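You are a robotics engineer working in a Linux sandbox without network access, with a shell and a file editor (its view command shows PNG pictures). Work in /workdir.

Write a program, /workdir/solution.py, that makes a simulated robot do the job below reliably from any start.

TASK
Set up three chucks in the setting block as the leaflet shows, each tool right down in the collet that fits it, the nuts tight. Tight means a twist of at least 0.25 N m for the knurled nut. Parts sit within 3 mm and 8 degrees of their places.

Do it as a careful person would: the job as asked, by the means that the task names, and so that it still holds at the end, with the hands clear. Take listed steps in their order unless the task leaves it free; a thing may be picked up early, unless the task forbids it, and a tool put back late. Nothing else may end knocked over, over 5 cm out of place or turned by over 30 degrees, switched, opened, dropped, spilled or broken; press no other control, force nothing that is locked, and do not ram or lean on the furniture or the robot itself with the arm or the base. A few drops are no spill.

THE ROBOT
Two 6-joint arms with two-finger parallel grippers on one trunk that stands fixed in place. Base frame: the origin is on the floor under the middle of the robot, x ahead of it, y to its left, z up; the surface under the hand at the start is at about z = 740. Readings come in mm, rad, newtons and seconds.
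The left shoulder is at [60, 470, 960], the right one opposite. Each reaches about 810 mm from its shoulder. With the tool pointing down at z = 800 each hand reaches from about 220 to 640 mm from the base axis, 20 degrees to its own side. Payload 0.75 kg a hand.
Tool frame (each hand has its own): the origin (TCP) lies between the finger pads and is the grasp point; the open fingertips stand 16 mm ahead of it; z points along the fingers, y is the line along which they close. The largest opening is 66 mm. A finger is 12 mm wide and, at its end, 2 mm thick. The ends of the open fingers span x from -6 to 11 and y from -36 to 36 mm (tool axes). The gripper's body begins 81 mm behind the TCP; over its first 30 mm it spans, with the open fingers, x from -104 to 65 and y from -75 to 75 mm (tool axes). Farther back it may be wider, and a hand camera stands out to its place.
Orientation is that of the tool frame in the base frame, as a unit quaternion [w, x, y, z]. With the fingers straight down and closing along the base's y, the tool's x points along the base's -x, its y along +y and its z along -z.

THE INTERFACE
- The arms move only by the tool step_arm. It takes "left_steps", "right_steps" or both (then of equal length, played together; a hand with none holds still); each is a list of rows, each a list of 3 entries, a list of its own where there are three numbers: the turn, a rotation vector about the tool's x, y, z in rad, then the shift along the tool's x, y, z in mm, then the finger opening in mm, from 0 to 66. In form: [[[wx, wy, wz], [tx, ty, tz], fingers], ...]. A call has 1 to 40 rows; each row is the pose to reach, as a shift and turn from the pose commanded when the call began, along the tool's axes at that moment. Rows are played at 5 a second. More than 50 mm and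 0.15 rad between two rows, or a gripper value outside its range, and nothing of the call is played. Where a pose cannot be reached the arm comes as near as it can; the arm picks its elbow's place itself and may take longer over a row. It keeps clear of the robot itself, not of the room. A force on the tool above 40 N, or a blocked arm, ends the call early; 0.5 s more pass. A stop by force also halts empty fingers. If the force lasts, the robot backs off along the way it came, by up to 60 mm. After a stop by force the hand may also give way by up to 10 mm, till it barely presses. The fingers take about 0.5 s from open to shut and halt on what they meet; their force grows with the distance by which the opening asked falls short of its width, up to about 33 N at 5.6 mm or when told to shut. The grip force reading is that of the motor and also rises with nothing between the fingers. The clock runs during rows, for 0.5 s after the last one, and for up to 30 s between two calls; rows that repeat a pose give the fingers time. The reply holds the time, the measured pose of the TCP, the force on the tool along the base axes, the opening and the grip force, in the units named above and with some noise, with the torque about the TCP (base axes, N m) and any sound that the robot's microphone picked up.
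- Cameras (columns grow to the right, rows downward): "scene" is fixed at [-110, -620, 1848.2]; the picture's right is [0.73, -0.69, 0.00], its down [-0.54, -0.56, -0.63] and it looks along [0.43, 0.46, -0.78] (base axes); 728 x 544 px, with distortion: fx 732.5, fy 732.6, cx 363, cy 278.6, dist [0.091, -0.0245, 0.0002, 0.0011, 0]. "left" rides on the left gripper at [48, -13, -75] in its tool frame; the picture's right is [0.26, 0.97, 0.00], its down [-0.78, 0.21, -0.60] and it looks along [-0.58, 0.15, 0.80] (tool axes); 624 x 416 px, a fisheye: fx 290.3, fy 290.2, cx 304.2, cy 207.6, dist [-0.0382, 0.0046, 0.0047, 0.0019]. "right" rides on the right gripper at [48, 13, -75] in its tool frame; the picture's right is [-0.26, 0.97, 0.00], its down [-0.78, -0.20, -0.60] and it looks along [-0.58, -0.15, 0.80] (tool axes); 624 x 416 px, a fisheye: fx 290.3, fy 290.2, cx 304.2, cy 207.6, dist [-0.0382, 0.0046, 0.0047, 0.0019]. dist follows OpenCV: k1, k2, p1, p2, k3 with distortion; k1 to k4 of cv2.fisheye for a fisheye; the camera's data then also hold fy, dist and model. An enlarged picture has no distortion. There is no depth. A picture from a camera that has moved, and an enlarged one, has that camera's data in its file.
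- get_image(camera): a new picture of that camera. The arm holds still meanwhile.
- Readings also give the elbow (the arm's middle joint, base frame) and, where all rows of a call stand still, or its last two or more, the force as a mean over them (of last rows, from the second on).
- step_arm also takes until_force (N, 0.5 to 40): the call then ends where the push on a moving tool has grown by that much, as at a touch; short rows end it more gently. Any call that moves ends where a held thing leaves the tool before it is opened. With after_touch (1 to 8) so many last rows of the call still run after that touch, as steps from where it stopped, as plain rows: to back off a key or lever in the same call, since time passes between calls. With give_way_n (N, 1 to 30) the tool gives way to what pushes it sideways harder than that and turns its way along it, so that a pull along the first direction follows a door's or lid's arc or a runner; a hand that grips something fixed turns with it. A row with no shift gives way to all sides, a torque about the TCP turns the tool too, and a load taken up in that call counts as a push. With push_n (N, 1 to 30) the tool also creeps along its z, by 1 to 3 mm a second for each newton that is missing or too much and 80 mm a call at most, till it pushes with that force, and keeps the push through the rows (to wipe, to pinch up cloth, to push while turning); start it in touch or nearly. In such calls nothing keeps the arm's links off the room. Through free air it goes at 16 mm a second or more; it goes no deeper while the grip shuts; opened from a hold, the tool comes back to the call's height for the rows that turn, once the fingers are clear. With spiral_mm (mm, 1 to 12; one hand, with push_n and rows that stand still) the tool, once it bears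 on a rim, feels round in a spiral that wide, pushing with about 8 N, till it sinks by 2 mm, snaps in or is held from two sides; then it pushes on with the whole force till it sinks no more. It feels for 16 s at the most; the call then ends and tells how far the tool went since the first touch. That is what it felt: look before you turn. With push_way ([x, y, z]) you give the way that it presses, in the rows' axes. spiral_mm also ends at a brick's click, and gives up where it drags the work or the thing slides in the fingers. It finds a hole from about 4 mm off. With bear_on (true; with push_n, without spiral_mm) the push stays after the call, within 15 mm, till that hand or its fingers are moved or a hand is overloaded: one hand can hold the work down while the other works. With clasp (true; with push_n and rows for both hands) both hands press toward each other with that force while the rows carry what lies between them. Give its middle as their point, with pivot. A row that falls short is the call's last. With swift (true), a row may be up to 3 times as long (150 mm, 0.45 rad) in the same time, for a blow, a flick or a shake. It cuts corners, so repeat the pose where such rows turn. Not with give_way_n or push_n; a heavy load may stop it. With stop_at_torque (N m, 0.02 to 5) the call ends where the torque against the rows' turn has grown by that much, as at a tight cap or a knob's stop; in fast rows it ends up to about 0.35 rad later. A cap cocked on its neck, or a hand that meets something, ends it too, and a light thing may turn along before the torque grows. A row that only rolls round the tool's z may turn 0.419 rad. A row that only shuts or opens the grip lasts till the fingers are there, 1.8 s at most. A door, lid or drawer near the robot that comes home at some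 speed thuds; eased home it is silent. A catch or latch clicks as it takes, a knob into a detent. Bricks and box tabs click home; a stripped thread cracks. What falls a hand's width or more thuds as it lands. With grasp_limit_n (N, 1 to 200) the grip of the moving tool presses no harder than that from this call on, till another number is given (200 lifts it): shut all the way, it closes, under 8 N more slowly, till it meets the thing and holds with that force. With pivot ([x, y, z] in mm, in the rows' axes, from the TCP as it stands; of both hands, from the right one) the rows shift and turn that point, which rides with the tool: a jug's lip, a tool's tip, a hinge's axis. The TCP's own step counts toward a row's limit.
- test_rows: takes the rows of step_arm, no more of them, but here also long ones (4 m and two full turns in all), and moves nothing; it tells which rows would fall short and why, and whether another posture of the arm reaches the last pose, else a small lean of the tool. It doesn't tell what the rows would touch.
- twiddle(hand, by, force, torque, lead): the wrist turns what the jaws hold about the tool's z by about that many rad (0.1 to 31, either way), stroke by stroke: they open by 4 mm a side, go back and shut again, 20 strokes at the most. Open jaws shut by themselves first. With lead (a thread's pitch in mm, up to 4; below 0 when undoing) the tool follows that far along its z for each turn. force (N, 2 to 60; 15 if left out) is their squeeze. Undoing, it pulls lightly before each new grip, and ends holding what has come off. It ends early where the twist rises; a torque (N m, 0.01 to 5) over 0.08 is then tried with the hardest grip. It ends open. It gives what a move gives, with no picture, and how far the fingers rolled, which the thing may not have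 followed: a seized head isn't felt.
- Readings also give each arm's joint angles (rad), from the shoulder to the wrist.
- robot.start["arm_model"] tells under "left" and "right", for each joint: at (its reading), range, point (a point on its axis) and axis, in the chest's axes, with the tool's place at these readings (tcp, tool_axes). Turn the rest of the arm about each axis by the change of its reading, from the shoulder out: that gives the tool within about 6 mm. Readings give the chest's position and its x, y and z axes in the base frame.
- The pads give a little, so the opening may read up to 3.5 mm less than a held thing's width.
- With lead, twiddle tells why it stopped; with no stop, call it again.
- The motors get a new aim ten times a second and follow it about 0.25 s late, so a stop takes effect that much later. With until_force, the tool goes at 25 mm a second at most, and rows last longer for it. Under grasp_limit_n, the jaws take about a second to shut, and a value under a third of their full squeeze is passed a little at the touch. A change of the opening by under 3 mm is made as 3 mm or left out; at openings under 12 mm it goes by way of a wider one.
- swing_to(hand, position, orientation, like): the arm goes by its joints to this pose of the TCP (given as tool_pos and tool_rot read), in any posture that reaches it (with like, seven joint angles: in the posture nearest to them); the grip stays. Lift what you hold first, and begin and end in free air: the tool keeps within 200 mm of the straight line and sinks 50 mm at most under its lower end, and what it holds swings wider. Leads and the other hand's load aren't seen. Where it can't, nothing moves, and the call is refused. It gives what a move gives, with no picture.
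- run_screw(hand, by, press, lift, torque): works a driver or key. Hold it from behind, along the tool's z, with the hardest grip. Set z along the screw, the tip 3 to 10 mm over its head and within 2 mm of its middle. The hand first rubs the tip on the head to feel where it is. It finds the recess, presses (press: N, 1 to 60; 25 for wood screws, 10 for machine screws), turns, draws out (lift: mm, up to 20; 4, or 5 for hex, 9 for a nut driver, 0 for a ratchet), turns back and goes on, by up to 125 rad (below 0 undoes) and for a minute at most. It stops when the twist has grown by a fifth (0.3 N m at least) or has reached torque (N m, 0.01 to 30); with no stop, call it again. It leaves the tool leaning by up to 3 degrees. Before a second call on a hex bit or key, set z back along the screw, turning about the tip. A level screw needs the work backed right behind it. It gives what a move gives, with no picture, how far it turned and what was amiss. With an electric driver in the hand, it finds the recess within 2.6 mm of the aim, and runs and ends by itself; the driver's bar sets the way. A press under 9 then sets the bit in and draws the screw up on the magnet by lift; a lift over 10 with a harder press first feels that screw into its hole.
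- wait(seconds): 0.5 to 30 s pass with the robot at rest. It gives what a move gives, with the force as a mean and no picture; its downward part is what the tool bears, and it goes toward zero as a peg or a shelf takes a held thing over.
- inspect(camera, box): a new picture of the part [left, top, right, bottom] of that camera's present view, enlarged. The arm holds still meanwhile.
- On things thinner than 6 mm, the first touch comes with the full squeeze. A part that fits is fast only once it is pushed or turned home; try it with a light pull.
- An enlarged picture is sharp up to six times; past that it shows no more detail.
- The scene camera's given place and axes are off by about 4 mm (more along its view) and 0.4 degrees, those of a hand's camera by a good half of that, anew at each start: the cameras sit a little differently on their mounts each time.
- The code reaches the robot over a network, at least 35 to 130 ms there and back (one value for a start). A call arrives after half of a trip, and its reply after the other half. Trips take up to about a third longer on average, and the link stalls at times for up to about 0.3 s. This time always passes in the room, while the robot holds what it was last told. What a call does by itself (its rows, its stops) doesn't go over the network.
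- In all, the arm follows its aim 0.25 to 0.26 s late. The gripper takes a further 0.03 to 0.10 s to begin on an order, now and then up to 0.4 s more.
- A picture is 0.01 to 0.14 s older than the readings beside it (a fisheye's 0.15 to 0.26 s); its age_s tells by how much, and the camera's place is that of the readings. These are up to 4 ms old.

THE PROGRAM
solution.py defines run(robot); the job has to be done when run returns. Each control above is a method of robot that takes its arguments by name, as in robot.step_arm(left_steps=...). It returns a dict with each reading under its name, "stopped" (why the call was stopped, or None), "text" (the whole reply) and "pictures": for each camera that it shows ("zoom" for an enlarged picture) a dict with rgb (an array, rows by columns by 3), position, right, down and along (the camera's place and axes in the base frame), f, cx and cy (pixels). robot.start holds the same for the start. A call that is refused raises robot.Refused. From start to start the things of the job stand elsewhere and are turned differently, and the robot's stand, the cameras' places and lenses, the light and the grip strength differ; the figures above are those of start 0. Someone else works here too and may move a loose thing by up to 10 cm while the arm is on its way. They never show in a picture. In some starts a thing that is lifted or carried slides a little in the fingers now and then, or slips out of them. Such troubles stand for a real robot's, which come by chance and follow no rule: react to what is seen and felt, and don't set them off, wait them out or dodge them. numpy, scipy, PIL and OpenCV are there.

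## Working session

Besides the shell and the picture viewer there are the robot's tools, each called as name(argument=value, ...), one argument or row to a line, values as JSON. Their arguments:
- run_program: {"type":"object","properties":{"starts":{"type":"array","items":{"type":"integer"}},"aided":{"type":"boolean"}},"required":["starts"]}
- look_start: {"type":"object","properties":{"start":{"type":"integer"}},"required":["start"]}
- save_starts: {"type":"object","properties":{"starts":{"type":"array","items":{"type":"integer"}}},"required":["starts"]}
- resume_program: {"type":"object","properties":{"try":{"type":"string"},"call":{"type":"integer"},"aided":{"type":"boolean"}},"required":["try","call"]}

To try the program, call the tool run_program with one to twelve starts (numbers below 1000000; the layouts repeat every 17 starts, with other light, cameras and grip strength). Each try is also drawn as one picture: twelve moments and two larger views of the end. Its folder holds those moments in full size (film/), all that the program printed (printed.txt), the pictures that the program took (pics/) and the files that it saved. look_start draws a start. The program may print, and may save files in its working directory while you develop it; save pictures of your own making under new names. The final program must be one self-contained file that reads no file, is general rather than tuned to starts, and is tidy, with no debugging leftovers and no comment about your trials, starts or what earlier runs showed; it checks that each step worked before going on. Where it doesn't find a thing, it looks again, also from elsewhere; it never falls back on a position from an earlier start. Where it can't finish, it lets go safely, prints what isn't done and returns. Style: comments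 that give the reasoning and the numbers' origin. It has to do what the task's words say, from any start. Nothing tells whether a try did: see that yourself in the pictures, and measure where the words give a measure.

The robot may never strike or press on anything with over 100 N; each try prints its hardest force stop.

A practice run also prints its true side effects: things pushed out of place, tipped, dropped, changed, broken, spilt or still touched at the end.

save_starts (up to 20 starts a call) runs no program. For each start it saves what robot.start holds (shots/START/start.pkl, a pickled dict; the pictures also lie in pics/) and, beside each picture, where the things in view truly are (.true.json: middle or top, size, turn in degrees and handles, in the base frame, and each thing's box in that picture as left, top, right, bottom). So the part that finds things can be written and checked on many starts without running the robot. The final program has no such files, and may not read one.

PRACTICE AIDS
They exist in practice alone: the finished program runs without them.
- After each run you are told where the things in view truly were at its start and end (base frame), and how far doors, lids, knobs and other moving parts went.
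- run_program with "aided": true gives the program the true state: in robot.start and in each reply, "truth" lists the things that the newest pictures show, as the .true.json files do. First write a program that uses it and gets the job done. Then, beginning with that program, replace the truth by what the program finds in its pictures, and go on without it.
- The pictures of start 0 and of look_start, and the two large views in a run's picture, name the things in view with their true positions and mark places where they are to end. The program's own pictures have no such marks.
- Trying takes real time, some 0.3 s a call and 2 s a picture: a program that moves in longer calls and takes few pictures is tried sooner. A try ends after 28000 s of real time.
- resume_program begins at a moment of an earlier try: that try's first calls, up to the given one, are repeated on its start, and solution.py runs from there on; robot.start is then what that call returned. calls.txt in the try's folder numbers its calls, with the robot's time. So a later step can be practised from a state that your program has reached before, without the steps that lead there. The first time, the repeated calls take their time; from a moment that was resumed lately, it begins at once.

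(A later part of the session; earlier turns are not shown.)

```bash
cd /workdir; cat src/d_sight.py src/e_survey.py
```

```text
# --------------------------------------------------------------------- sight

class Picture:
    """A picture with its lens and the best estimate of where it was taken from."""

    def __init__(self, data, pose, hidden_by=(), blur=0.7):
        self.rgb, self.pose, self.hidden_by, self.blur = data["rgb"], pose, list(hidden_by), blur
        self.focal = np.array([data["f"], data.get("fy", data["f"])])
        self.centre = np.array([data["cx"], data["cy"]])
        self.fisheye, self.dist = data.get("model") == "fisheye", data.get("dist")
        self.size = np.array(self.rgb.shape[1::-1])
        # The root evens out the contrast between the black and the bright parts.
        self.soft = cv2.GaussianBlur(np.sqrt(self.rgb.astype(np.float32) / 255 + 0.02), (0, 0), blur)

    @property
    def eye(self):
        return self.pose[:3, 3]

    def project(self, P):
        q = (np.asarray(P, float) - self.eye) @ self.pose[:3, :3]
        if self.fisheye:
            r = length(q[..., :2]) + 1e-12
            a = np.arctan2(r, q[..., 2])
            xy = q[..., :2] * (a * np.polyval(np.r_[self.dist[::-1], 1], a * a) / r)[..., None]
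        else:
            xy = q[..., :2] / np.maximum(q[..., 2:], 1e-3)
            if self.dist is not None:
                k1, k2, p1, p2, k3 = self.dist
                xy = xy.clip(-1.5, 1.5)
                x, y = xy[..., 0], xy[..., 1]
                r2 = x * x + y * y
                xy = xy * (1 + r2 * (k1 + r2 * (k2 + r2 * k3)))[..., None] + np.stack(
                    [2 * p1 * x * y + p2 * (r2 + 2 * x * x), p1 * (r2 + 2 * y * y) + 2 * p2 * x * y], -1)
        return xy * self.focal + self.centre

    def slopes(self, P):
        """Pixels per mm of a point's shift along x, y and z: (..., 3, 2)."""
        return (self.project(P[..., None, :] + 0.01 * np.eye(3)) - self.project(P)[..., None, :]) / 0.01

    def scale(self, P):
        return float(np.linalg.svd(self.slopes(np.asarray(P, float)))[1].mean())

    def shows(self, pixels, margin=4):
        inside = ((pixels > margin) & (pixels < self.size - 1 - margin)).all(-1)
        # A fisheye's picture is black beyond its circle.
        return inside & (length(pixels - self.centre) < 1.03 * self.focal[0]) if self.fisheye else inside

    def sample(self, image, pixels):
        flat = np.asarray(pixels, np.float32).reshape(-1, 2)
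        padded = np.resize(flat, (-(-len(flat) // 512) * 512, 2)).reshape(-1, 512, 2)
        values = cv2.remap(image, padded, None, cv2.INTER_LINEAR, borderMode=cv2.BORDER_REPLICATE)
        return values.reshape(-1, *image.shape[2:])[:len(flat)].reshape(pixels.shape[:-1] + image.shape[2:])

    def unhidden(self, P, things):
        """Which points have a free line of sight past the things."""
        sight = unit(self.eye - P)
        free = np.ones(len(P), bool)
        for thing in list(things) + self.hidden_by:
            reach = np.hypot(thing.shape.radius, thing.shape.height / 2) + 1
            nearest = ((thing.middle - P) * sight).sum(1)
            near = free & (nearest > -reach) & (length(P + nearest[:, None] * sight - thing.middle) < reach)
            if near.any():
                first = np.maximum(nearest[near] - reach, 1.0)
                last = np.minimum(nearest[near] + reach, length(self.eye - P[near]))
                t = first[:, None] + (last - first)[:, None] * np.linspace(0, 1, 40) ** 1.3
                free[near] = thing.distance(P[near, None] + t[..., None] * sight[near, None]).min(1) > -0.45
        return free

    def edges_of(self, things, others=()):
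        """The things' edges that this picture should show, in the base frame."""
        E = np.concatenate([apply(t.pose, t.shape.edges(apply(inverse(t.pose), self.eye))) for t in things])
        E = E[self.shows(self.project(E[:, 2]))]
        return E[self.unhidden(E[:, 2], list(things) + list(others))]

    def match(self, E, reach):
        """Seek each edge across its run, up to reach pixels: its normal, offset and strength."""
        pixels = self.project(E)
        along = unit(pixels[:, -1] - pixels[:, 0])
        normal = np.stack([-along[:, 1], along[:, 0]], 1)
        step = max(0.5, reach / 16)
        k = max(1, int(round(1.4 * self.blur / step)))
        offsets = step * np.arange(-int(reach / step) - k - 1, int(reach / step) + k + 2)
        profile = self.sample(self.soft, pixels[:, :, None] + offsets[:, None] * normal[:, None, None]).mean(1)
        rise, offsets = length(profile[:, 2 * k:] - profile[:, :-2 * k]), offsets[k:-k]
        peaks = np.zeros_like(rise)
        peaks[:, 1:-1] = rise[:, 1:-1] * ((rise[:, 1:-1] >= rise[:, 2:]) & (rise[:, 1:-1] > rise[:, :-2]))
        # The root keeps a glint from outbidding the edge that lies where it should.
        best = np.argmax(np.sqrt(peaks) * np.exp(-(offsets / reach) ** 2), 1).clip(1, len(offsets) - 2)
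        before, top, after = (rise[np.arange(len(E)), best + i] for i in (-1, 0, 1))
        offset = offsets[best] + step * np.clip((after - before) / (2 * (2 * top - before - after) + 1e-9), -0.5, 0.5)
        return normal, offset, peaks[np.arange(len(E)), best]


class Fit:
    """The rigid motion that lays the edges of some things onto pictures.

    doubt: a 6 x n matrix whose columns are the shifts and turns (about the point
    pivot) that are thought possible, one standard deviation each.
    reaches: how far edges are sought in each round, in mm.
    """

    EDGE = 0.025      # the least rise over two pixels that counts as an edge; grain stays below it

    def __init__(self, pictures, things, doubt, reaches, others=(), pivot=None, start=None):
        self.things, self.doubt = things, doubt
        self.pivot = things[0].middle if pivot is None else pivot
        self.u = np.zeros(doubt.shape[1]) if start is None else np.array(start, float)
        self.seen = self.good = 0
        self.edges, self.information = [], np.zeros((6, 6))
        for reach in reaches:
            if not self.improve(pictures, others, reach):
                break

    @property
    def move(self):
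        return motion(self.doubt @ self.u, self.pivot)

    @property
    def share(self):
        """The share of the edges in view that were found where they belong."""
        return self.good / max(self.seen, 12)

    @property
    def poses(self):
        return [self.move @ thing.pose for thing in self.things]

    def improve(self, pictures, others, reach):
        moved = [Thing(thing.shape, pose) for thing, pose in zip(self.things, self.poses)]
        pivot = apply(self.move, self.pivot)
        rows, self.edges = [], []
        for picture in pictures:
            E = picture.edges_of(moved, others)
            self.edges.append(E)
            if len(E):
                scale = picture.scale(E[:, 2].mean(0))
                pixels = max(reach * scale, 2.0)
                normal, offset, rise = picture.match(E, pixels)
                per_mm = (picture.slopes(E[:, 2]) * normal[:, None]).sum(-1)
                # An edge is good to about half a pixel, or to the 0.15 mm of the shapes.
                rows.append(np.c_[per_mm, np.cross(E[:, 2] - pivot, per_mm), offset, rise,
                                  np.tile([pixels, np.hypot(0.5, 0.15 * scale)], (len(E), 1))])
        if not rows:
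            self.seen = self.good = 0
            return False
        rows = np.concatenate(rows)
        J, (offset, rise, pixels, noise) = rows[:, :6], rows[:, 6:].T
        A, change = J @ self.doubt, np.zeros(len(self.u))
        for share in (0.5, 0.35, 0.25, 0.2):
            width = np.maximum(share * pixels, noise)
            weight = np.minimum(rise / (2 * self.EDGE), 1) ** 2 / (1 + ((offset - A @ change) / width) ** 2) ** 2
            weight /= 4 * width ** 2
            self.covariance = np.linalg.inv((A.T * weight) @ A + np.eye(len(self.u)))
            change = self.covariance @ ((A.T * weight) @ offset - self.u)
        self.u = self.u + change
        self.information = (J.T * weight) @ J
        self.found = (np.abs(offset - A @ change) < 2 * noise) & (rise > self.EDGE)
        self.seen, self.good = len(rows), int(self.found.sum())
        return True


def doubts(x=0, y=0, z=0, roll=0, pitch=0, yaw=0, axes=np.eye(3)):
    """Standard deviations along and about some axes, as a Fit takes them."""
    sizes = np.array([x, y, z, roll, pitch, yaw], float)
    return (np.kron(np.eye(2), axes) * sizes)[:, sizes > 0]


class Grain:
    """The lie of a picture's edges, blurred, to score a shape at many places at once."""

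    def __init__(self, picture, blur):
        self.picture = picture
        dx, dy = (cv2.Sobel(picture.soft, cv2.CV_32F, *d, scale=1 / 8) for d in ((1, 0), (0, 1)))
        xx, yy, xy = (dx * dx).sum(2), (dy * dy).sum(2), (dx * dy).sum(2)
        # Doubled angles, so that clutter scores zero; every clear edge counts alike.
        lie = np.stack([xx - yy, 2 * xy], -1) / (xx + yy + Fit.EDGE ** 2)[..., None]
        self.lie = cv2.GaussianBlur(lie, (0, 0), max(blur, 0.5))

    def score(self, E, shifts):
        """The mean agreement of the edges E with the picture, for each shift (mm)."""
        picture = self.picture
        pixels = picture.project(E)
        along = unit(pixels[:, -1] - pixels[:, 0])
        wanted = -np.stack([along[:, 0] ** 2 - along[:, 1] ** 2, 2 * along[:, 0] * along[:, 1]], 1)
        at = pixels[:, 2, None].astype(np.float32) + shifts.astype(np.float32) @ picture.slopes(E[:, 2]).astype(np.float32)
        return np.einsum("gsi,gi->s", picture.sample(self.lie, at), wanted.astype(np.float32)) / len(E)


def grid(half, step, axes=np.eye(3)[:2]):
    """Shifts that fill a square, or a cube if three axes are given."""
    marks = np.arange(-half + step / 2, half, step)
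    return np.stack(np.meshgrid(*[marks] * len(axes)), -1).reshape(-1, len(axes)) @ np.array(axes)


def seek(picture, things, moves, shifts, blur, others=()):
    """Score the things after each of the moves and then each of the shifts; best first."""
    grain = Grain(picture, blur * picture.scale(things[0].middle))
    E = picture.edges_of(things, others)
    found = []
    for move in moves if len(E) else ():
        scores = grain.score(apply(move, E), shifts)
        found.append((scores.max(), frame(p=shifts[scores.argmax()]) @ move))
    return [move for _, move in sorted(found, key=lambda f: -f[0])]


def best_fit(pictures, things, moves, doubt, reaches, others=()):
    """Fit from each of several first guesses and keep the one that finds most edges."""
    fits = [Fit(pictures, [Thing(t.shape, move @ t.pose) for t in things], doubt, reaches, others)
            for move in list(moves) or [np.eye(4)]]
    return max(fits, key=lambda fit: fit.good)


class Camera:
    """Takes pictures, whole or enlarged round given points. arm is None for the scene camera."""

    def __init__(self, robot, arm=None):
        self.robot, self.arm = robot, arm
        self.name = arm.side if arm else "scene"
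        data = robot.start["pictures"][self.name]
        self.view = Picture(data, stated_camera(data))

    def aimed(self):
        """The camera's present view, for projecting into."""
        if self.arm:
            self.view.pose = self.arm.camera(self.arm.read)
        return self.view

    def take(self, around=None, margin=0.0):
        if around is None:
            return self.develop(self.robot.get_image(camera=self.name)["pictures"][self.name])
        view = self.aimed()
        pixels = view.project(around)
        margin *= view.scale(np.mean(around, 0))
        low, high = pixels.min(0) - margin, pixels.max(0) + margin
        # Past six times an enlargement shows no more.
        half = np.minimum(max((high - low).max(), view.size[0] / 6), view.size - 2) / 2
        middle = np.clip((low + high) / 2, half, view.size - 1 - half)
        return self.enlarge(np.r_[middle - half, middle + half])

    def enlarge(self, box):
        reply = self.robot.inspect(camera=self.name, box=[int(round(v)) for v in box])
        return self.develop(reply["pictures"]["zoom"])

    def develop(self, data):
        arm = self.arm
        if not arm:
            return Picture(data, self.view.pose)
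        # The camera's stated place tells where the joints have crept to meanwhile.
        tool = stated_camera(data) @ inverse(arm.seat)
        arm.read = arm.joints_at(tool, arm.read, turn_doubt=1e-4, joint_doubt=3e-3)
        # A hand camera's enlargements are soft and grainy; more blur costs them no detail.
        picture = Picture(data, arm.camera(arm.read), [Thing(Gripper(arm.gap), arm.pose)],
                          0.7 if data.get("model") == "fisheye" else 1.1)
        picture.read = arm.read
        return picture

    def mosaic(self, corners, per_mm):
        """One fine picture of a region, pieced together from enlargements."""
        view = self.aimed()
        zoom = np.clip(per_mm / view.scale(corners.mean(0)), 1.5, 6)
        outline = cv2.convexHull(view.project(corners).astype(np.float32))
        low = np.maximum(outline.min((0, 1)), 0)
        high = np.minimum(outline.max((0, 1)), view.size - 1)
        tile = view.size / zoom
        counts = np.ceil((high - low) / (tile - 3)).astype(int)
        tiles = []
        for x in np.linspace(low[0], max(high[0] - tile[0], low[0]), counts[0]):
            for y in np.linspace(low[1], max(high[1] - tile[1], low[1]), counts[1]):
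                box = np.minimum([x, y] + tile * [[0, 0], [1, 0], [1, 1], [0, 1]], view.size - 1)
                if cv2.intersectConvexConvex(outline, box.astype(np.float32))[0] > 0.02 * tile.prod():
                    tiles.append(self.enlarge(np.r_[box[0], box[2]]))
        return stitched(tiles, view)


def stitched(tiles, whole):
    """Paste enlargements together, each brought to the whole picture's exposure."""
    focal = np.mean([t.focal[0] for t in tiles])
    low = np.min([-t.centre / t.focal for t in tiles], 0) * focal
    high = np.max([(t.size - t.centre) / t.focal for t in tiles], 0) * focal
    size = tuple(int(v) for v in high - low)
    canvas = np.zeros(size[::-1] + (3,), np.uint8)
    for t in tiles:
        pixels = (grid(0.5, 0.02, np.eye(2)) + 0.5) * t.size
        sights = apply(t.pose, np.c_[(pixels - t.centre) / t.focal, np.ones(len(pixels))])
        gain = np.median(whole.sample(whole.soft, whole.project(sights)) / t.sample(t.soft, pixels), 0) ** 2
        warp = np.c_[np.diag(focal / t.focal), -t.centre * focal / t.focal - low]
        evened = np.clip(t.rgb[1:-1, 1:-1] * gain, 0, 255).astype(np.uint8)
        warp[:, 2] += warp[:, :2].sum(1)
        cv2.warpAffine(evened, warp, size, canvas, borderMode=cv2.BORDER_TRANSPARENT)
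    return Picture({"rgb": canvas, "f": focal, "cx": -low[0], "cy": -low[1]}, whole.pose)


# -------------------------------------------------------------------- survey

# The part of the bench that the arms can work on.
BENCH_LOW, BENCH_HIGH = np.array([210.0, -490.0]), np.array([690.0, 390.0])
BENCH_CORNERS = np.array([(x, y, z) for x in (BENCH_LOW[0], BENCH_HIGH[0])
                          for y in (BENCH_LOW[1], BENCH_HIGH[1]) for z in (TABLE, TABLE + 70)])
# The tool block's three holes: along it, and how high their floors are.
TOOL_HOLES = [frame(p=(0, y, 6)) for y in (-55, 0, 55)]


class Survey:
    """Finds things anywhere on the bench in one picture."""

    CELL = 40.0

    def __init__(self, picture):
        self.picture = picture
        spots = self.spots(12.0)
        spots = spots[picture.shows(picture.project(spots))]
        self.grain = Grain(picture, picture.scale(spots.mean(0)))
        # Most of the bench is bare, so the median is its colour in this light.
        self.bare = np.median(self.colours(spots), 0)

    @staticmethod
    def spots(step):
        x, y = (np.arange(a + step / 2, b, step) for a, b in zip(BENCH_LOW, BENCH_HIGH))
        return np.stack(np.meshgrid(x, y, [TABLE], indexing="ij"), -1)[:, :, 0]

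    def colours(self, P):
        return 2 * np.log(self.picture.sample(self.picture.soft, self.picture.project(P)))

    def tone(self, P):
        """Lightness and warmth (red over blue) at points, as logs against the bare bench."""
        colour = self.colours(P) - self.bare
        return colour.mean(-1), colour[..., 0] - colour[..., 2]

    def looks_right(self, thing):
        """Tell steel, black, wood and the grey block apart; edges alone can mistake them."""
        shape = thing.shape
        if isinstance(shape, Slab):
            top = np.c_[grid(0.4, 0.1, np.eye(2)) * shape.half * 2, np.full(64, shape.height)]
            warmth = np.median(self.tone(apply(thing.pose, top))[1])
            return warmth < -0.2 if shape is BLOCK else warmth > 0.15
        P = apply(thing.pose, shape.points * [0.85, 0.85, 1])
        light, warmth = np.median(self.tone(P), 1)
        if shape in (NUT, TOOLS[2]):
            return light < -0.6
        return warmth > 0.3 if shape is TOOLS[1] else light > -0.75 and warmth < 0.3

    def places(self, group, poses, low, high, step):
        """The best place of a group of things in each cell and pose, best first."""
        picture, shifts, found = self.picture, grid(self.CELL / 2, step), []
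        spots = self.spots(self.CELL).reshape(-1, 3)
        wanted = ((spots[:, :2] > np.array(low) - self.CELL / 2) & (spots[:, :2] < np.array(high) + self.CELL / 2))
        for spot in spots[wanted.all(1) & picture.shows(picture.project(spots))]:
            for pose in poses:
                pose = shifted(pose, spot)
                E = picture.edges_of([Thing(t.shape, pose @ t.pose) for t in group])
                if len(E) >= 15:
                    scores = self.grain.score(E, shifts)
                    found.append((scores.max(), shifted(pose, shifts[scores.argmax()])))
        return [pose for _, pose in sorted(found, key=lambda f: -f[0])]

    def slab(self, shape, yaws, known, riders=()):
        """Find a block by its colour first and then by its edges and those of its riders."""
        spots = self.spots(10.0) + shape.height * UP
        warmth = self.tone(spots)[1]
        likely = self.picture.shows(self.picture.project(spots)) & (warmth < -0.2 if shape is BLOCK else warmth > 0.15)
        group = [Thing(shape, np.eye(4))] + list(riders)
        # A block is narrow: a wide field of its colour is something else.
        likely = likely.astype(np.float32)
        peak = cv2.blur(likely, (5, 5)) - cv2.blur(likely, (25, 25))
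        fits = []
        for cell in np.unique((spots[peak > 0.35][:, :2] - BENCH_LOW) // self.CELL, axis=0):
            middle = BENCH_LOW + (cell + 0.5) * self.CELL
            if all(thing.distance(np.r_[middle, TABLE + 20]) > 0 for thing in known):
                pose = self.places(group, [standing(0, 0, 0, a) for a in yaws], middle, middle, 2.5)[:1]
                fits += [Fit([self.picture], [Thing(t.shape, T @ t.pose) for t in group],
                             doubts(4, 4, yaw=0.04), (4, 2, 1, 1), known) for T in pose]
        for fit in sorted(fits, key=lambda f: -f.good):
            thing = Thing(shape, fit.poses[0])
            # Wood shows few clear edges, and the riders only stand in for the real tools.
            if fit.share > (0.5 if shape is BLOCK else 0.3) and self.looks_right(thing):
                return thing
        return None

    def tools_in(self, tool_block):
        """The tools in the block's holes: a red band, a gold flute or black tells which."""
        colour = np.array([self.colours(apply(tool_block.pose @ hole, grid(2, 1, np.eye(3)) + (0, 0, 62))).mean(0)
                           for hole in TOOL_HOLES]) - self.bare
        black = int(colour.max(1).argmin())
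        red, gold = sorted(set(range(3)) - {black}, key=lambda k: colour[k, 1] - colour[k, 2])
        return [Thing(shape, tool_block.pose @ TOOL_HOLES[k]) for shape, k in zip(TOOLS, (red, gold, black))]

    def parts(self, shapes, count, known, poses=(np.eye(4),), low=BENCH_LOW, high=BENCH_HIGH):
        """Up to count new parts of these like shapes, each as the shape that fits it best."""
        found = []
        doubt = doubts(4, 4, yaw=0.1 * (len(poses) > 1))
        likely = [Thing(shapes[0], pose) for pose in
                  self.places([Thing(shapes[len(shapes) // 2], np.eye(4))], poses, low, high, 2.0)]
        for guess in [t for t in likely if has_room(t, known) and self.looks_right(t)][:30]:
            fits = [Fit([self.picture], [Thing(s, guess.pose)], doubt, (2, 1, 1), known) for s in shapes]
            fit = max(fits, key=lambda f: f.good)
            thing = Thing(fit.things[0].shape, fit.poses[0])
            # Something that is mostly hidden could be borrowing the edges of what hides it.
            if fit.share > 0.55 and fit.good >= 25 and self.looks_right(thing):
                found.append((fit.good * fit.share, thing))
        chosen = []
        for _, thing in sorted(found, key=lambda f: -f[0]):
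            if len(chosen) < count and has_room(thing, chosen):
                chosen.append(thing)
        return chosen


def bore_of(picture, collet):
    """The radius of a collet's bore; its edge shows 0.6 mm farther out, on the chamfer."""
    radii = np.arange(4.5, 9.6, 0.25)
    grain = Grain(picture, 0.25 * picture.scale(collet.middle))
    scores = [grain.score(apply(collet.pose, round_edges(r, 39, 30)), grid(0.75, 0.5)).max() for r in radii]
    return radii[np.argmax(np.convolve(scores, np.ones(3), "same"))] - 0.6


def yaw_scores(picture, body, others, yaws):
    """How well a body's shank agrees with a picture, turned by each of the yaws."""
    grain, scores = Grain(picture, 0.3 * picture.scale(body.middle)), []
    for yaw in yaws:
        turned = Thing(BODY, body.pose @ standing(0, 0, 0, yaw))
        E = picture.edges_of([turned], others)
        E = E[apply(inverse(turned.pose), E[:, 2])[:, 2] < BODY.SHANK_LENGTH - 1]
        scores.append(grain.score(E, grid(0.75, 0.5)).max() * len(E) / (len(E) + 10) if len(E) else 0.0)
    return np.array(scores)


def has_room(thing, others):
    P = apply(thing.pose, np.vstack([thing.shape.points, thing.shape.points * [0.5, 0.5, 1]]))
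    return all(other.distance(P).min() > -4 and length(other.middle - thing.middle) > 24 for other in others)


class Leaflets:
    """The sheets that lean behind the work, their feet at x = foot."""

    LEAN = 63 * DEG

    def __init__(self, foot):
        self.foot = foot

    def distance(self, P):
        return (self.foot - P[..., 0]) * np.sin(self.LEAN) + (P[..., 2] - TABLE) * np.cos(self.LEAN)


class Clutter(Leaflets):
    """Whatever else stands on the bench: all that isn't bare, and the leaflets behind."""

    STEP = 4.0
    HEIGHT = 38.0         # the neighbouring kits' nearest things are lower than this

    def __init__(self, survey, block, known):
        picture, spots = survey.picture, survey.spots(self.STEP)
        light, warmth = survey.tone(spots)
        hidden = ~picture.unhidden(spots.reshape(-1, 3), known).reshape(light.shape)
        seen = picture.shows(picture.project(spots)) & ~cv2.dilate(np.uint8(hidden), np.ones((7, 7))).astype(bool)
        bare = seen & (np.abs(warmth) < 0.17) & (light > -0.9) & (light < 0.35)
        front = np.flatnonzero(bare.mean(1) > 0.15)[0]
        foreign = cv2.morphologyEx(np.uint8(seen & ~bare), cv2.MORPH_OPEN, np.ones((3, 3)))
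        foreign[:front + 4] = 0
        self.gaps = cv2.distanceTransform(1 - foreign, cv2.DIST_L2, 5) * self.STEP
        # The leaflet's foot is where the bare bench ends behind the block.
        x, y = block.pose[:2, 3]
        behind = (spots[:, 0, 0] > x + 100)[:, None] & (np.abs(spots[0, :, 1] - y) < 150)
        covered = np.flatnonzero((foreign * behind).sum(1) > 0.5 * (seen * behind).sum(1) + 5)
        super().__init__(spots[covered[0], 0, 0] - self.STEP if len(covered) else BENCH_HIGH[0])

    def distance(self, P):
        cell = np.clip((P[..., :2] - BENCH_LOW) // self.STEP, 0, np.array(self.gaps.shape) - 1).astype(int)
        beside, above = self.gaps[cell[..., 0], cell[..., 1]] - self.STEP / 2, P[..., 2] - TABLE - self.HEIGHT
        return np.minimum(np.maximum(beside, above), super().distance(P))
```

```bash
cd /workdir; cat src/f_plan.py src/g_calibrate.py src/h_job.py src/i_work.py
```

```text
# ------------------------------------------------------------------ planning

CASE_POINTS = Gripper.case_points()


class Bench:
    """All that the hand has to keep clear of."""

    FAR = 25.0            # clearances beyond this are all the same

    def __init__(self, things, clutter=None):
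        self.things, self.clutter = list(things), clutter

    def besides(self, *things):
        return [t for t in self.things if t not in things]

    def distance(self, P, without=()):
        found = np.minimum(P[:, 2] - TABLE, self.FAR)
        if self.clutter:
            found = np.minimum(found, self.clutter.distance(P))
        things = [t for t in self.things if t not in without and t.in_hand is None]
        low = np.flatnonzero(P[:, 2] < TABLE + 150 + self.FAR)
        Q = P[low]
        for thing in things:
            reach = np.hypot(thing.shape.radius, thing.shape.height / 2) + self.FAR
            near = low[((Q - thing.middle) ** 2).sum(1) < reach ** 2]
            found[near] = np.minimum(found[near], thing.distance(P[near]))
        return found

    def clearance(self, poses, points, without=()):
        """For each pose, the least distance of some points in its frame from anything."""
        found = [np.zeros(0)]
        for first in range(0, len(poses), 200):
            T = poses[first:first + 200]
            P = points @ np.swapaxes(T[:, :3, :3], 1, 2) + T[:, None, :3, 3]
            found.append(self.distance(P.reshape(-1, 3), without).reshape(len(T), -1).min(1))
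        return np.concatenate(found)

    def hand_clearance(self, poses, opening, without=()):
        # The case is less well known than the fingers, and thin things can poke between its points.
        return np.minimum(self.clearance(poses, Gripper(opening).finger_points(), without),
                          self.clearance(poses, CASE_POINTS, without) - 4)

    def awkwardness(self, side, tools, opening, rise, without=()):
        """A cost for working at each of the tool poses and rising from it; infinite where it can't be done."""
        room = np.min([joint_room(backward(side, shifted(tools, up * UP))) for up in (0, rise / 2, rise)], 0)
        clear = np.zeros(room.shape)
        # Heights are known better than places, and the fingertips work close above things.
        clear[room > 0] = self.hand_clearance(shifted(tools[room > 0], 4 * UP), opening, without)
        # The straighter the elbow and the flatter the hand, the more the hand scatters and yields.
        straight = np.maximum(1.3 - backward(side, tools)[..., 2], 0)
        cost = (3 * np.maximum(1 - room / 0.25, 0) ** 2 + 5 * np.maximum(1 - clear / 10, 0) ** 2
                + 1.5 * straight ** 2 + 0.3 * (np.arccos(-tools[..., 2, 2].clip(-1, 1)) / (30 * DEG) - 0.8) ** 2)
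        return np.where(clear > 3, cost, np.inf)

    def route(self, arm, goal):
        """Legs of joint angles to the goal: up by the shoulder as far as needed, across, down."""
        start, held = arm.joints, arm.held
        lifts = np.array([0, 0.04, 0.08, 0.14, 0.22, 0.32])
        for up, down in sorted(((a, b) for a in lifts for b in lifts), key=sum):
            corners = [start, start - [0, up, 0, 0, 0, 0], goal - [0, down, 0, 0, 0, 0], goal]
            legs = [np.linspace(a, b, 2 + int(np.abs(b - a).max() / 0.02))
                    for a, b in zip(corners, corners[1:]) if np.any(a != b)]
            poses = forward(arm.side, np.concatenate(legs))
            room = self.hand_clearance(poses, arm.gap)
            if held:
                room = np.minimum(room, self.clearance(poses, apply(held.in_hand, held.shape.points)))
            # Near its ends a route may be as tight as they are; on the way the arm trails by up to 12 mm.
            way = np.r_[0, np.cumsum(length(np.diff(poses[:, :3, 3], axis=0)))]
            wanted = np.minimum(np.minimum(room[0] + 0.2 * way, room[-1] + 0.2 * (way[-1] - way)) - 1.5, 15)
            if (room >= wanted).all():
                return legs
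        raise Trouble("no free way for the %s arm" % arm.side)

    def travel(self, arm, goal, opening=None):
        for leg in self.route(arm, goal):
            if arm.glide(leg, speed=150 if arm.held else 220, opening=opening):
                raise Trouble("the %s arm was stopped: %s" % (arm.side, arm.reply["stopped"]))


def park_joints(side):
    """Beside the trunk, out of the scene camera's way and of the other arm's."""
    sign = 1 if side == "left" else -1
    return backward(side, frame(hand_axes(-sign * 60 * DEG, 0), (130, sign * 230, 1080)))


class Hold:
    """How a shape is gripped: the point z of its axis lies ahead of the TCP, between the pads."""

    HEADINGS, TILTS = np.arange(0, 360, 5) * DEG, np.arange(0, 71, 5) * DEG

    def __init__(self, z, ahead, width, rise=40.0):
        self.z, self.ahead, self.width, self.rise = z, ahead, width, rise
        self.opening = min(width + 16.0, WIDE_OPEN)

    def grasp(self, heading, tilt):
        """The tool's pose in the part's frame. The pads' middle is 2.5 mm off the tool's z."""
        return frame(hand_axes(heading, tilt), (0, 0, self.z)) @ frame(p=(-2.5, 0, -self.ahead))

    @property
    def grasps(self):
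        return self.grasp(*np.meshgrid(self.HEADINGS, self.TILTS))


# The heights keep the fingertips some 3 mm above the bench, the block or the collet.
HOLDS = {BODY: Hold(49, 4, 42), NUT: Hold(12.5, 9, 50),
         TOOLS[0]: Hold(68, 4, 13, 48), TOOLS[1]: Hold(72, 4, 14, 48), TOOLS[2]: Hold(70, 4, 20, 48)}
HOLDS.update({shape: Hold(32, 9, 32) for shape in COLLETS})


# --------------------------------------------------------------- calibration

# Standard deviations of Arm.error: joint offsets, then the camera's seat (shift, turn).
ARM_DOUBT = np.r_[0.015, 0.015, 0.02, 0.04, 0.04, 0.04, 2, 2, 2, 0.004, 0.004, 0.004]


def view_joints(arm, bench, point, count):
    """Postures, as unlike as may be, from which the hand camera sees a point past the fingers."""
    bearing = np.arctan2(*(point - SHOULDER[arm.side])[1::-1])
    heading, tilt, roll, far = (v.ravel() for v in np.meshgrid(
        np.arange(-60, 61, 15) * DEG, np.arange(0, 61, 10) * DEG, np.array([-30, 0, 30]) * DEG, [220, 270, 340]))
    R = hand_axes(bearing + heading, tilt) @ spin(2, roll)
    poses = frame(R, point - R @ arm.seat[:3, 3] - far[:, None] * (R @ unit(np.array([-0.1, 0, 1]))))
    q = backward(arm.side, poses)
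    fine = joint_room(q) > 0.12
    fine[fine] = bench.hand_clearance(poses[fine], WIDE_OPEN) > 20
    q, far = q[fine], far[fine]
    if len(q) < count:
        raise Trouble("the %s arm has no view of the block" % arm.side)
    chosen = [int(np.argmin(length(q - q.mean(0)) + far / 100))]
    while len(chosen) < count:
        chosen.append(int(np.argmax(length(q[:, None] - q[chosen]).min(1) * 220 / far)))
    return q[chosen]


class Sighting:
    """The setting block as one hand picture shows it."""

    def __init__(self, arm, picture, block, slack):
        self.arm, self.picture = arm, picture
        sight = unit(block.middle - picture.eye)
        across = np.linalg.svd(sight[None])[2][1:]
        rolls = [motion(np.r_[0, 0, 0, a * sight], block.middle) for a in np.arange(-4, 5) * 2 * DEG]
        self.fit(block, seek(picture, [block], rolls, grid(slack, 2, across), 1.2)[:3], (5, 3, 2, 1, 0.6))

    def fit(self, block, moves, reaches):
        picture = self.picture
        fit = best_fit([picture], [block], moves, doubts(10, 10, 10, 0.06, 0.06, 0.06), reaches)
        self.sound = fit.share > 0.6 and fit.good > 40
        self.seen = inverse(picture.pose) @ fit.poses[0] @ frame(p=(0, 0, BLOCK.height / 2))
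        # Besides the fit's own doubt, the arm's links yield by some tenths of a mm.
        scatter = np.diag(np.repeat([0.25, 0.001], 3) ** 2)
        self.root = np.linalg.cholesky(np.linalg.inv(np.linalg.inv(fit.information + 1e-6 * np.eye(6)) + scatter)).T

    def misfit(self, error, block_pose):
        return self.root @ difference(self.arm.camera(self.picture.read, error) @ self.seen,
                                      block_pose @ frame(p=(0, 0, BLOCK.height / 2)))


def adjust(arms, block, guess, sightings):
    """Set the arms' errors and the block's pose so that all sightings agree."""
    def unpacked(u):
        errors = {arm: u[3 + 12 * k:15 + 12 * k] * ARM_DOUBT for k, arm in enumerate(arms)}
        return errors, guess @ standing(10 * u[0], 10 * u[1], 0, 0.02 * u[2])

    def misfits(u):
        errors, pose = unpacked(u)
        return np.concatenate([u] + [s.misfit(errors[s.arm], pose) for s in sightings if s.sound])

    errors, block.pose = unpacked(least_squares(misfits, np.zeros(3 + 12 * len(arms)), loss="soft_l1", f_scale=2.5).x)
    for arm in arms:
        arm.error = errors[arm]


def calibrate(arms, block):
    """Learn where the hands truly are from their pictures of the bolted block."""
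    # Nothing else is known yet: keep above the tallest tool and short of the leaflet.
    bench = Bench([Thing(Slab("bench", 2000, 2000, 115), standing(500, 0))], Leaflets(block.pose[0, 3] + 110))
    guess, sightings = block.pose, []
    for arm in arms:
        own = []
        for q in view_joints(arm, bench, block.middle, 12):
            bench.travel(arm, q)
            own.append(Sighting(arm, arm.eye.take(), block, 24 if any(s.sound for s in own) else 60))
            adjust(arms, block, guess, sightings + own)
            if sum(s.sound for s in own) == 7:
                break
        if sum(s.sound for s in own) < 4:
            raise Trouble("the %s hand's camera does not find the setting block" % arm.side)
        sightings += own
        bench.travel(arm, park_joints(arm.side))
    for s in sightings:
        s.picture.pose = s.arm.camera(s.picture.read)
        s.fit(block, (), (2, 1, 0.6))
    adjust(arms, block, guess, sightings)
    return sightings


# ----------------------------------------------------------------------- job

class Job:
    def __init__(self, robot):
        self.robot = robot
        self.arms = [Arm(robot, side) for side in ("right", "left")]
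        self.scene = Camera(robot)

    def prepare(self):
        for arm in self.arms:
            arm.swing(park_joints(arm.side))
        self.block = Survey(self.scene.take()).slab(BLOCK, np.arange(-12, 13, 2) * DEG, [])
        self.sightings = calibrate(self.arms, self.block)
        self.align_scene()
        self.survey()

    def align_scene(self):
        """Correct the scene camera's place so that it sees the block where the hands do."""
        view, block = self.scene.view, self.block
        picture = self.scene.take(block.shape.outline(block.shape.height)[:, 0] @ block.pose[:3, :3].T + block.pose[:3, 3], 25)
        moves = seek(picture, [block], [np.eye(4)], grid(30, 1.5), 1.0)
        fit = Fit([picture], [block], doubts(3, 3, 5, 0.005, 0.005, 0.005, view.pose[:3, :3]), (), pivot=view.eye)
        start = np.linalg.lstsq(fit.doubt[:3, :3], moves[0][:3, 3], rcond=None)[0]
        fit = Fit([picture], [block], fit.doubt, (3, 2, 1, 0.6), pivot=view.eye, start=np.r_[start, 0, 0, 0])
        view.pose = inverse(fit.move) @ view.pose
        self.scene_fit = fit

    def survey(self):
        survey = Survey(self.scene.mosaic(BENCH_CORNERS, 1.6))
        known = [self.block]
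        yaws = np.arange(0, 180, 3) * DEG
        self.tool_block = survey.slab(TOOL_BLOCK, yaws, known, [Thing(TOOLS[1], hole) for hole in TOOL_HOLES])
        known += [self.tool_block] + survey.tools_in(self.tool_block)
        known += [survey.slab(CHUCK_BLOCK, yaws, known)]
        for shapes in ([NUT], [BODY], COLLETS):
            known += survey.parts(shapes, 3, known, high=(self.block.pose[0, 3] + 105, BENCH_HIGH[1]))
        self.bench = Bench(known, Clutter(survey, self.block, known))
        collets = [t for t in known if t.shape in COLLETS]
        bores = []
        for collet in collets:
            picture = self.scene.take(collet.middle[None])
            collet.pose = Fit([picture], [collet], doubts(2, 2, 1), (1.5, 1, 0.6), self.bench.besides(collet)).poses[0]
            bores.append(bore_of(picture, collet))
        for shape, k in zip(COLLETS, np.argsort(bores)):
            collets[k].shape = shape

    # ----------------------------------------------------------------- looking

    def locate(self, arm, part, slack):
        """Find a resting part in the hand's picture, within slack of where it is thought to be."""
        others = self.bench.besides(part)
        picture = arm.eye.take(apply(part.pose, part.shape.points), slack + 3)
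        moves = seek(picture, [part], [np.eye(4)], grid(slack, 0.7), 0.5, others)
        fit = best_fit([picture], [part], moves, doubts(2, 2, 2, 0.006, 0.006), (1.5, 1, 0.7, 0.5, 0.4), others)
        if fit.share < 0.6:
            return False
        part.pose = fit.poses[0]
        if part.shape is BODY:
            self.read_yaw(picture, part)
        return True

    def read_yaw(self, picture, body):
        others = self.bench.besides(body)
        yaws = np.arange(0, 180, 3) * DEG
        scores = yaw_scores(picture, body, others, yaws)
        best = yaws[scores.argmax()]
        rival = scores[np.abs(wrapped(yaws - best, np.pi)) > 15 * DEG].max()
        say("yaw", round((yaw_of(body.pose) + best) / DEG % 180), "%.3f %.3f" % (scores.max(), rival))
        if scores.max() > 0.1 and scores.max() > 1.12 * rival:
            body.pose = body.pose @ standing(0, 0, 0, wrapped(best, np.pi))
            body.pose = Fit([picture], [body], doubts(0.3, 0.3, 0.3, 0.002, 0.002, 0.04), (1, 0.5, 0.4), others).poses[0]
            body.yaw_known = True

    def look_in_hand(self, arm, also=np.zeros((0, 3)), fresh=False):
        """Measure how the part sits in the fingers; the picture also takes in some points."""
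        part, axes = arm.held, arm.pose[:3, :3]
        part.pose = arm.held_pose
        picture = arm.eye.take(np.vstack([apply(part.pose, part.shape.points), also]), 3)
        part.pose = arm.held_pose
        # Between flat pads a part can only slide along them and swivel about the line that joins them.
        doubt = doubts(1, 2 if fresh else 0.2, 1, 0.01 if fresh else 0.002, 0.02, 0.01 if fresh else 0.002, axes)
        if part.shape is BODY:
            doubt = np.hstack([doubt, doubts(yaw=0.05 if fresh else 0.01, axes=part.pose[:3, :3])])
        fit = Fit([picture], [part], doubt, (2, 1, 0.5, 0.4) if fresh else (1, 0.5, 0.4),
                  self.bench.besides(part), pivot=arm.pose[:3, 3])
        part.pose = fit.poses[0]
        if part.shape is BODY and not part.yaw_known:
            self.read_yaw(picture, part)
        say("in hand", difference(inverse(arm.pose) @ part.pose, part.in_hand) * [1, 1, 1, 57, 57, 57], fit.good, fit.seen)
        part.in_hand = inverse(arm.pose) @ part.pose
        return picture

    # ------------------------------------------------------- picking, carrying

    def goal_costs(self, arm, part, goal, rise):
        """The cost of each grasp at the goal, where round parts may be turned at will and a body by half turns."""
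        hold = HOLDS[part.shape]
        cost = 1.5 * self.bench.awkwardness(arm.side, goal @ hold.grasps, hold.opening, rise, [part])
        if part.yaw_known:
            return np.minimum(cost, np.roll(cost, len(hold.HEADINGS) // 2, 1))
        return cost.min(1, keepdims=True)

    def best_grasp(self, part, goal, rise, prefer=None):
        """The arm and the grasp that suit both the part's place and its goal, and their cost."""
        hold, bench, found = HOLDS[part.shape], self.bench, []
        for arm in self.arms:
            here = bench.awkwardness(arm.side, part.pose @ hold.grasps, hold.opening, hold.rise)
            # A grasp that doesn't suit the goal still serves to set the part down elsewhere.
            cost = here + np.minimum(self.goal_costs(arm, part, goal, rise), self.DETOUR)
            t, h = np.unravel_index(cost.argmin(), cost.shape)
            found.append((cost[t, h], arm, hold.grasps[t, h]))
        return min(found, key=lambda f: f[0])

    DETOUR = 8.0

    def clear_for(self, arm):
        for other in self.arms:
            if other is not arm and np.abs(other.joints - park_joints(other.side)).max() > 0.1:
                self.bench.travel(other, park_joints(other.side))

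    def pick(self, part, goal, rise):
        hold = HOLDS[part.shape]
        for attempt in range(4):
            known = part.yaw_known
            cost, arm, grasp = self.best_grasp(part, goal, rise)
            if not np.isfinite(cost):
                raise Trouble("no hand can take the " + part.shape.name)
            tool = part.pose @ grasp
            say("pick", part.shape.name, part.pose[:3, 3], arm.side, "cost %.1f tilt %.0f" % (cost, np.arccos(-tool[2, 2]) / DEG))
            self.clear_for(arm)
            self.bench.travel(arm, backward(arm.side, shifted(tool, hold.rise * UP)), hold.opening)
            for slack in (10, 3, 3):
                before = part.pose[:3, 3]
                if not self.locate(arm, part, slack):
                    raise Trouble("lost sight of the " + part.shape.name)
                tool = shifted(tool, part.pose[:3, 3] - before)
                miss = (tool[:3, 3] - arm.pose[:3, 3])
                say("seen", part.pose[:3, 3] - before, "miss", miss)
                if length(miss) < 2.5 or part.yaw_known != known:
                    break
                arm.glide(arm.line(tool), speed=60)
            if part.yaw_known != known:
                if miss[2] > -20:
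                    arm.glide(arm.line(shifted(tool, hold.rise * UP)), speed=100)
                continue
            arm.grip(0)
            say("gap", arm.gap)
            part.in_hand, arm.held = inverse(arm.pose) @ part.pose, part
            self.look_in_hand(arm, fresh=True)
            arm.glide(arm.line(shifted(arm.pose, hold.rise * UP)), speed=80)
            if part.shape is BODY and not part.yaw_known:
                self.look_in_hand(arm)
            return arm
        raise Trouble("could not take the " + part.shape.name)

    def best_turn(self, arm, goal, rise, keyed):
        """The goal, turned about its axis as suits the hand, and the cost."""
        part = arm.held
        goals = goal @ frame(spin(2, np.array([0, np.pi]) if keyed else Hold.HEADINGS))
        cost = self.bench.awkwardness(arm.side, arm.holding_at(goals), HOLDS[part.shape].opening, rise)
        return cost.min(), goals[cost.argmin()]

    def relay(self, arm, goal, rise):
        """Stand the held part on a free spot from which a better grasp leads to the goal."""
        part, bench = arm.held, self.bench
        hold, count = HOLDS[part.shape], len(Hold.HEADINGS)
        there = {a: self.goal_costs(a, part, goal, rise) for a in self.arms}
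        spots = np.c_[grid(320, 20, np.eye(2)) + (400, 0), np.full(1024, TABLE)]
        spots = spots[(spots[:, 0] > 270) & (spots[:, 0] < 500)]
        disc = grid(45, 9)[length(grid(45, 9)) < 48]
        room = bench.clearance(frame(p=spots + 10 * UP), disc)
        spots, found = spots[(room > 5) & (spots[:, 0] > self.block.pose[0, 3] - 200)], []
        # Both hands are most at ease some 480 mm from their shoulders.
        taker = min(self.arms, key=lambda a: there[a].min())
        order = sum((length((spots - SHOULDER[a.side])[:, :2]) - 480) ** 2 for a in (arm, taker))
        while len(found) < 5 and np.isfinite(order).any():
            spot = spots[order.argmin()]
            order[length(spots - spot) < 55] = np.inf
            poses = frame(spin(2, Hold.HEADINGS), spot)
            down = bench.awkwardness(arm.side, arm.holding_at(poses), hold.opening, hold.rise)
            here = {a: bench.awkwardness(a.side, poses[0] @ hold.grasps, hold.opening, hold.rise) for a in self.arms}
            cost = down + [min((np.roll(here[a], -k, 1) + there[a]).min() for a in self.arms) for k in range(count)]
            found.append((cost.min(), poses[cost.argmin()]))
        cost, pose = min(found, key=lambda f: f[0], default=(np.inf, None))
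        say("relay", cost, pose[:3, 3], yaw_of(pose) / DEG)
        if not np.isfinite(cost):
            raise Trouble("no free spot to regrip the " + part.shape.name)
        self.bench.travel(arm, backward(arm.side, arm.holding_at(shifted(pose, 25 * UP))))
        self.look_in_hand(arm)
        arm.glide(arm.line(arm.holding_at(shifted(pose, 8 * UP))), speed=50)
        self.lower(arm, shifted(pose, -5 * UP), 10, 1)
        self.let_go(arm, hold.rise)
        part.pose = standing(*part.pose[:2, 3], TABLE, yaw_of(part.pose))

    def lower(self, arm, goal, touch, most):
        """Lower the held part to a pose in short steps, pushing with up to most newtons where it
        is held up; it touches nothing above the height touch. Returns how far it stays above."""
        push, lowest = 0.0, np.inf
        for _ in range(60):
            left = arm.held_pose[2, 3] - goal[2, 3]
            say("  lower", difference(arm.held_pose, goal) * [1, 1, 1, 57, 57, 57], push, arm.force)
            push = min(max(push - 2, 0), 2) if left < lowest - 1 else push + 1.5 * (left < touch + 3)
            if left < 0.7 or push > most:
                break
            lowest = min(lowest, left)
            step = shifted(goal, (left - 3) * UP)
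            if arm.follow([backward(arm.side, arm.holding_at(step))], free=left > touch + 6, push=push):
                raise Trouble("stopped: %s" % arm.reply["stopped"])
        return left

    def let_go(self, arm, rise):
        part = arm.held
        part.pose, part.in_hand, arm.held = arm.held_pose, None, None
        arm.relax(HOLDS[part.shape].opening)
        arm.glide(arm.line(shifted(arm.pose, rise * UP)), speed=80)

    def insert(self, arm, goal, depth, onto):
        """Put the held part into a hole that it enters depth above the goal. onto: the things round the hole."""
        part = arm.held
        self.bench.travel(arm, backward(arm.side, arm.holding_at(shifted(goal, (depth + 20) * UP))))
        seen = goal
        for attempt in range(8):
            arm.glide(arm.line(arm.holding_at(shifted(seen, (depth + 9) * UP))), speed=50)
            picture = self.look_in_hand(arm, apply(goal, round_edges(24, depth, 4)[:, 0]))
            fit = Fit([picture], onto, doubts(2, 2, 0.5, 0.002, 0.002, 0.004), (2, 1, 0.5, 0.4),
                      self.bench.besides(*onto), pivot=goal[:3, 3])
            seen = fit.move @ goal
            say("target", fit.doubt @ fit.u * [1, 1, 1, 57, 57, 57], fit.good, fit.seen)
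            sketch(picture, [fit], "hover")
            left = self.lower(arm, seen, depth, 6)
            if left < depth - 5:
                return left
        raise Trouble("the %s does not go in" % part.shape.name)

    def socket(self, k):
        """The pose of a body that is home in socket k."""
        return self.block.pose @ frame(p=(0, BLOCK.SOCKETS[k], BLOCK.height + 1 - BODY.SHANK_LENGTH))
```

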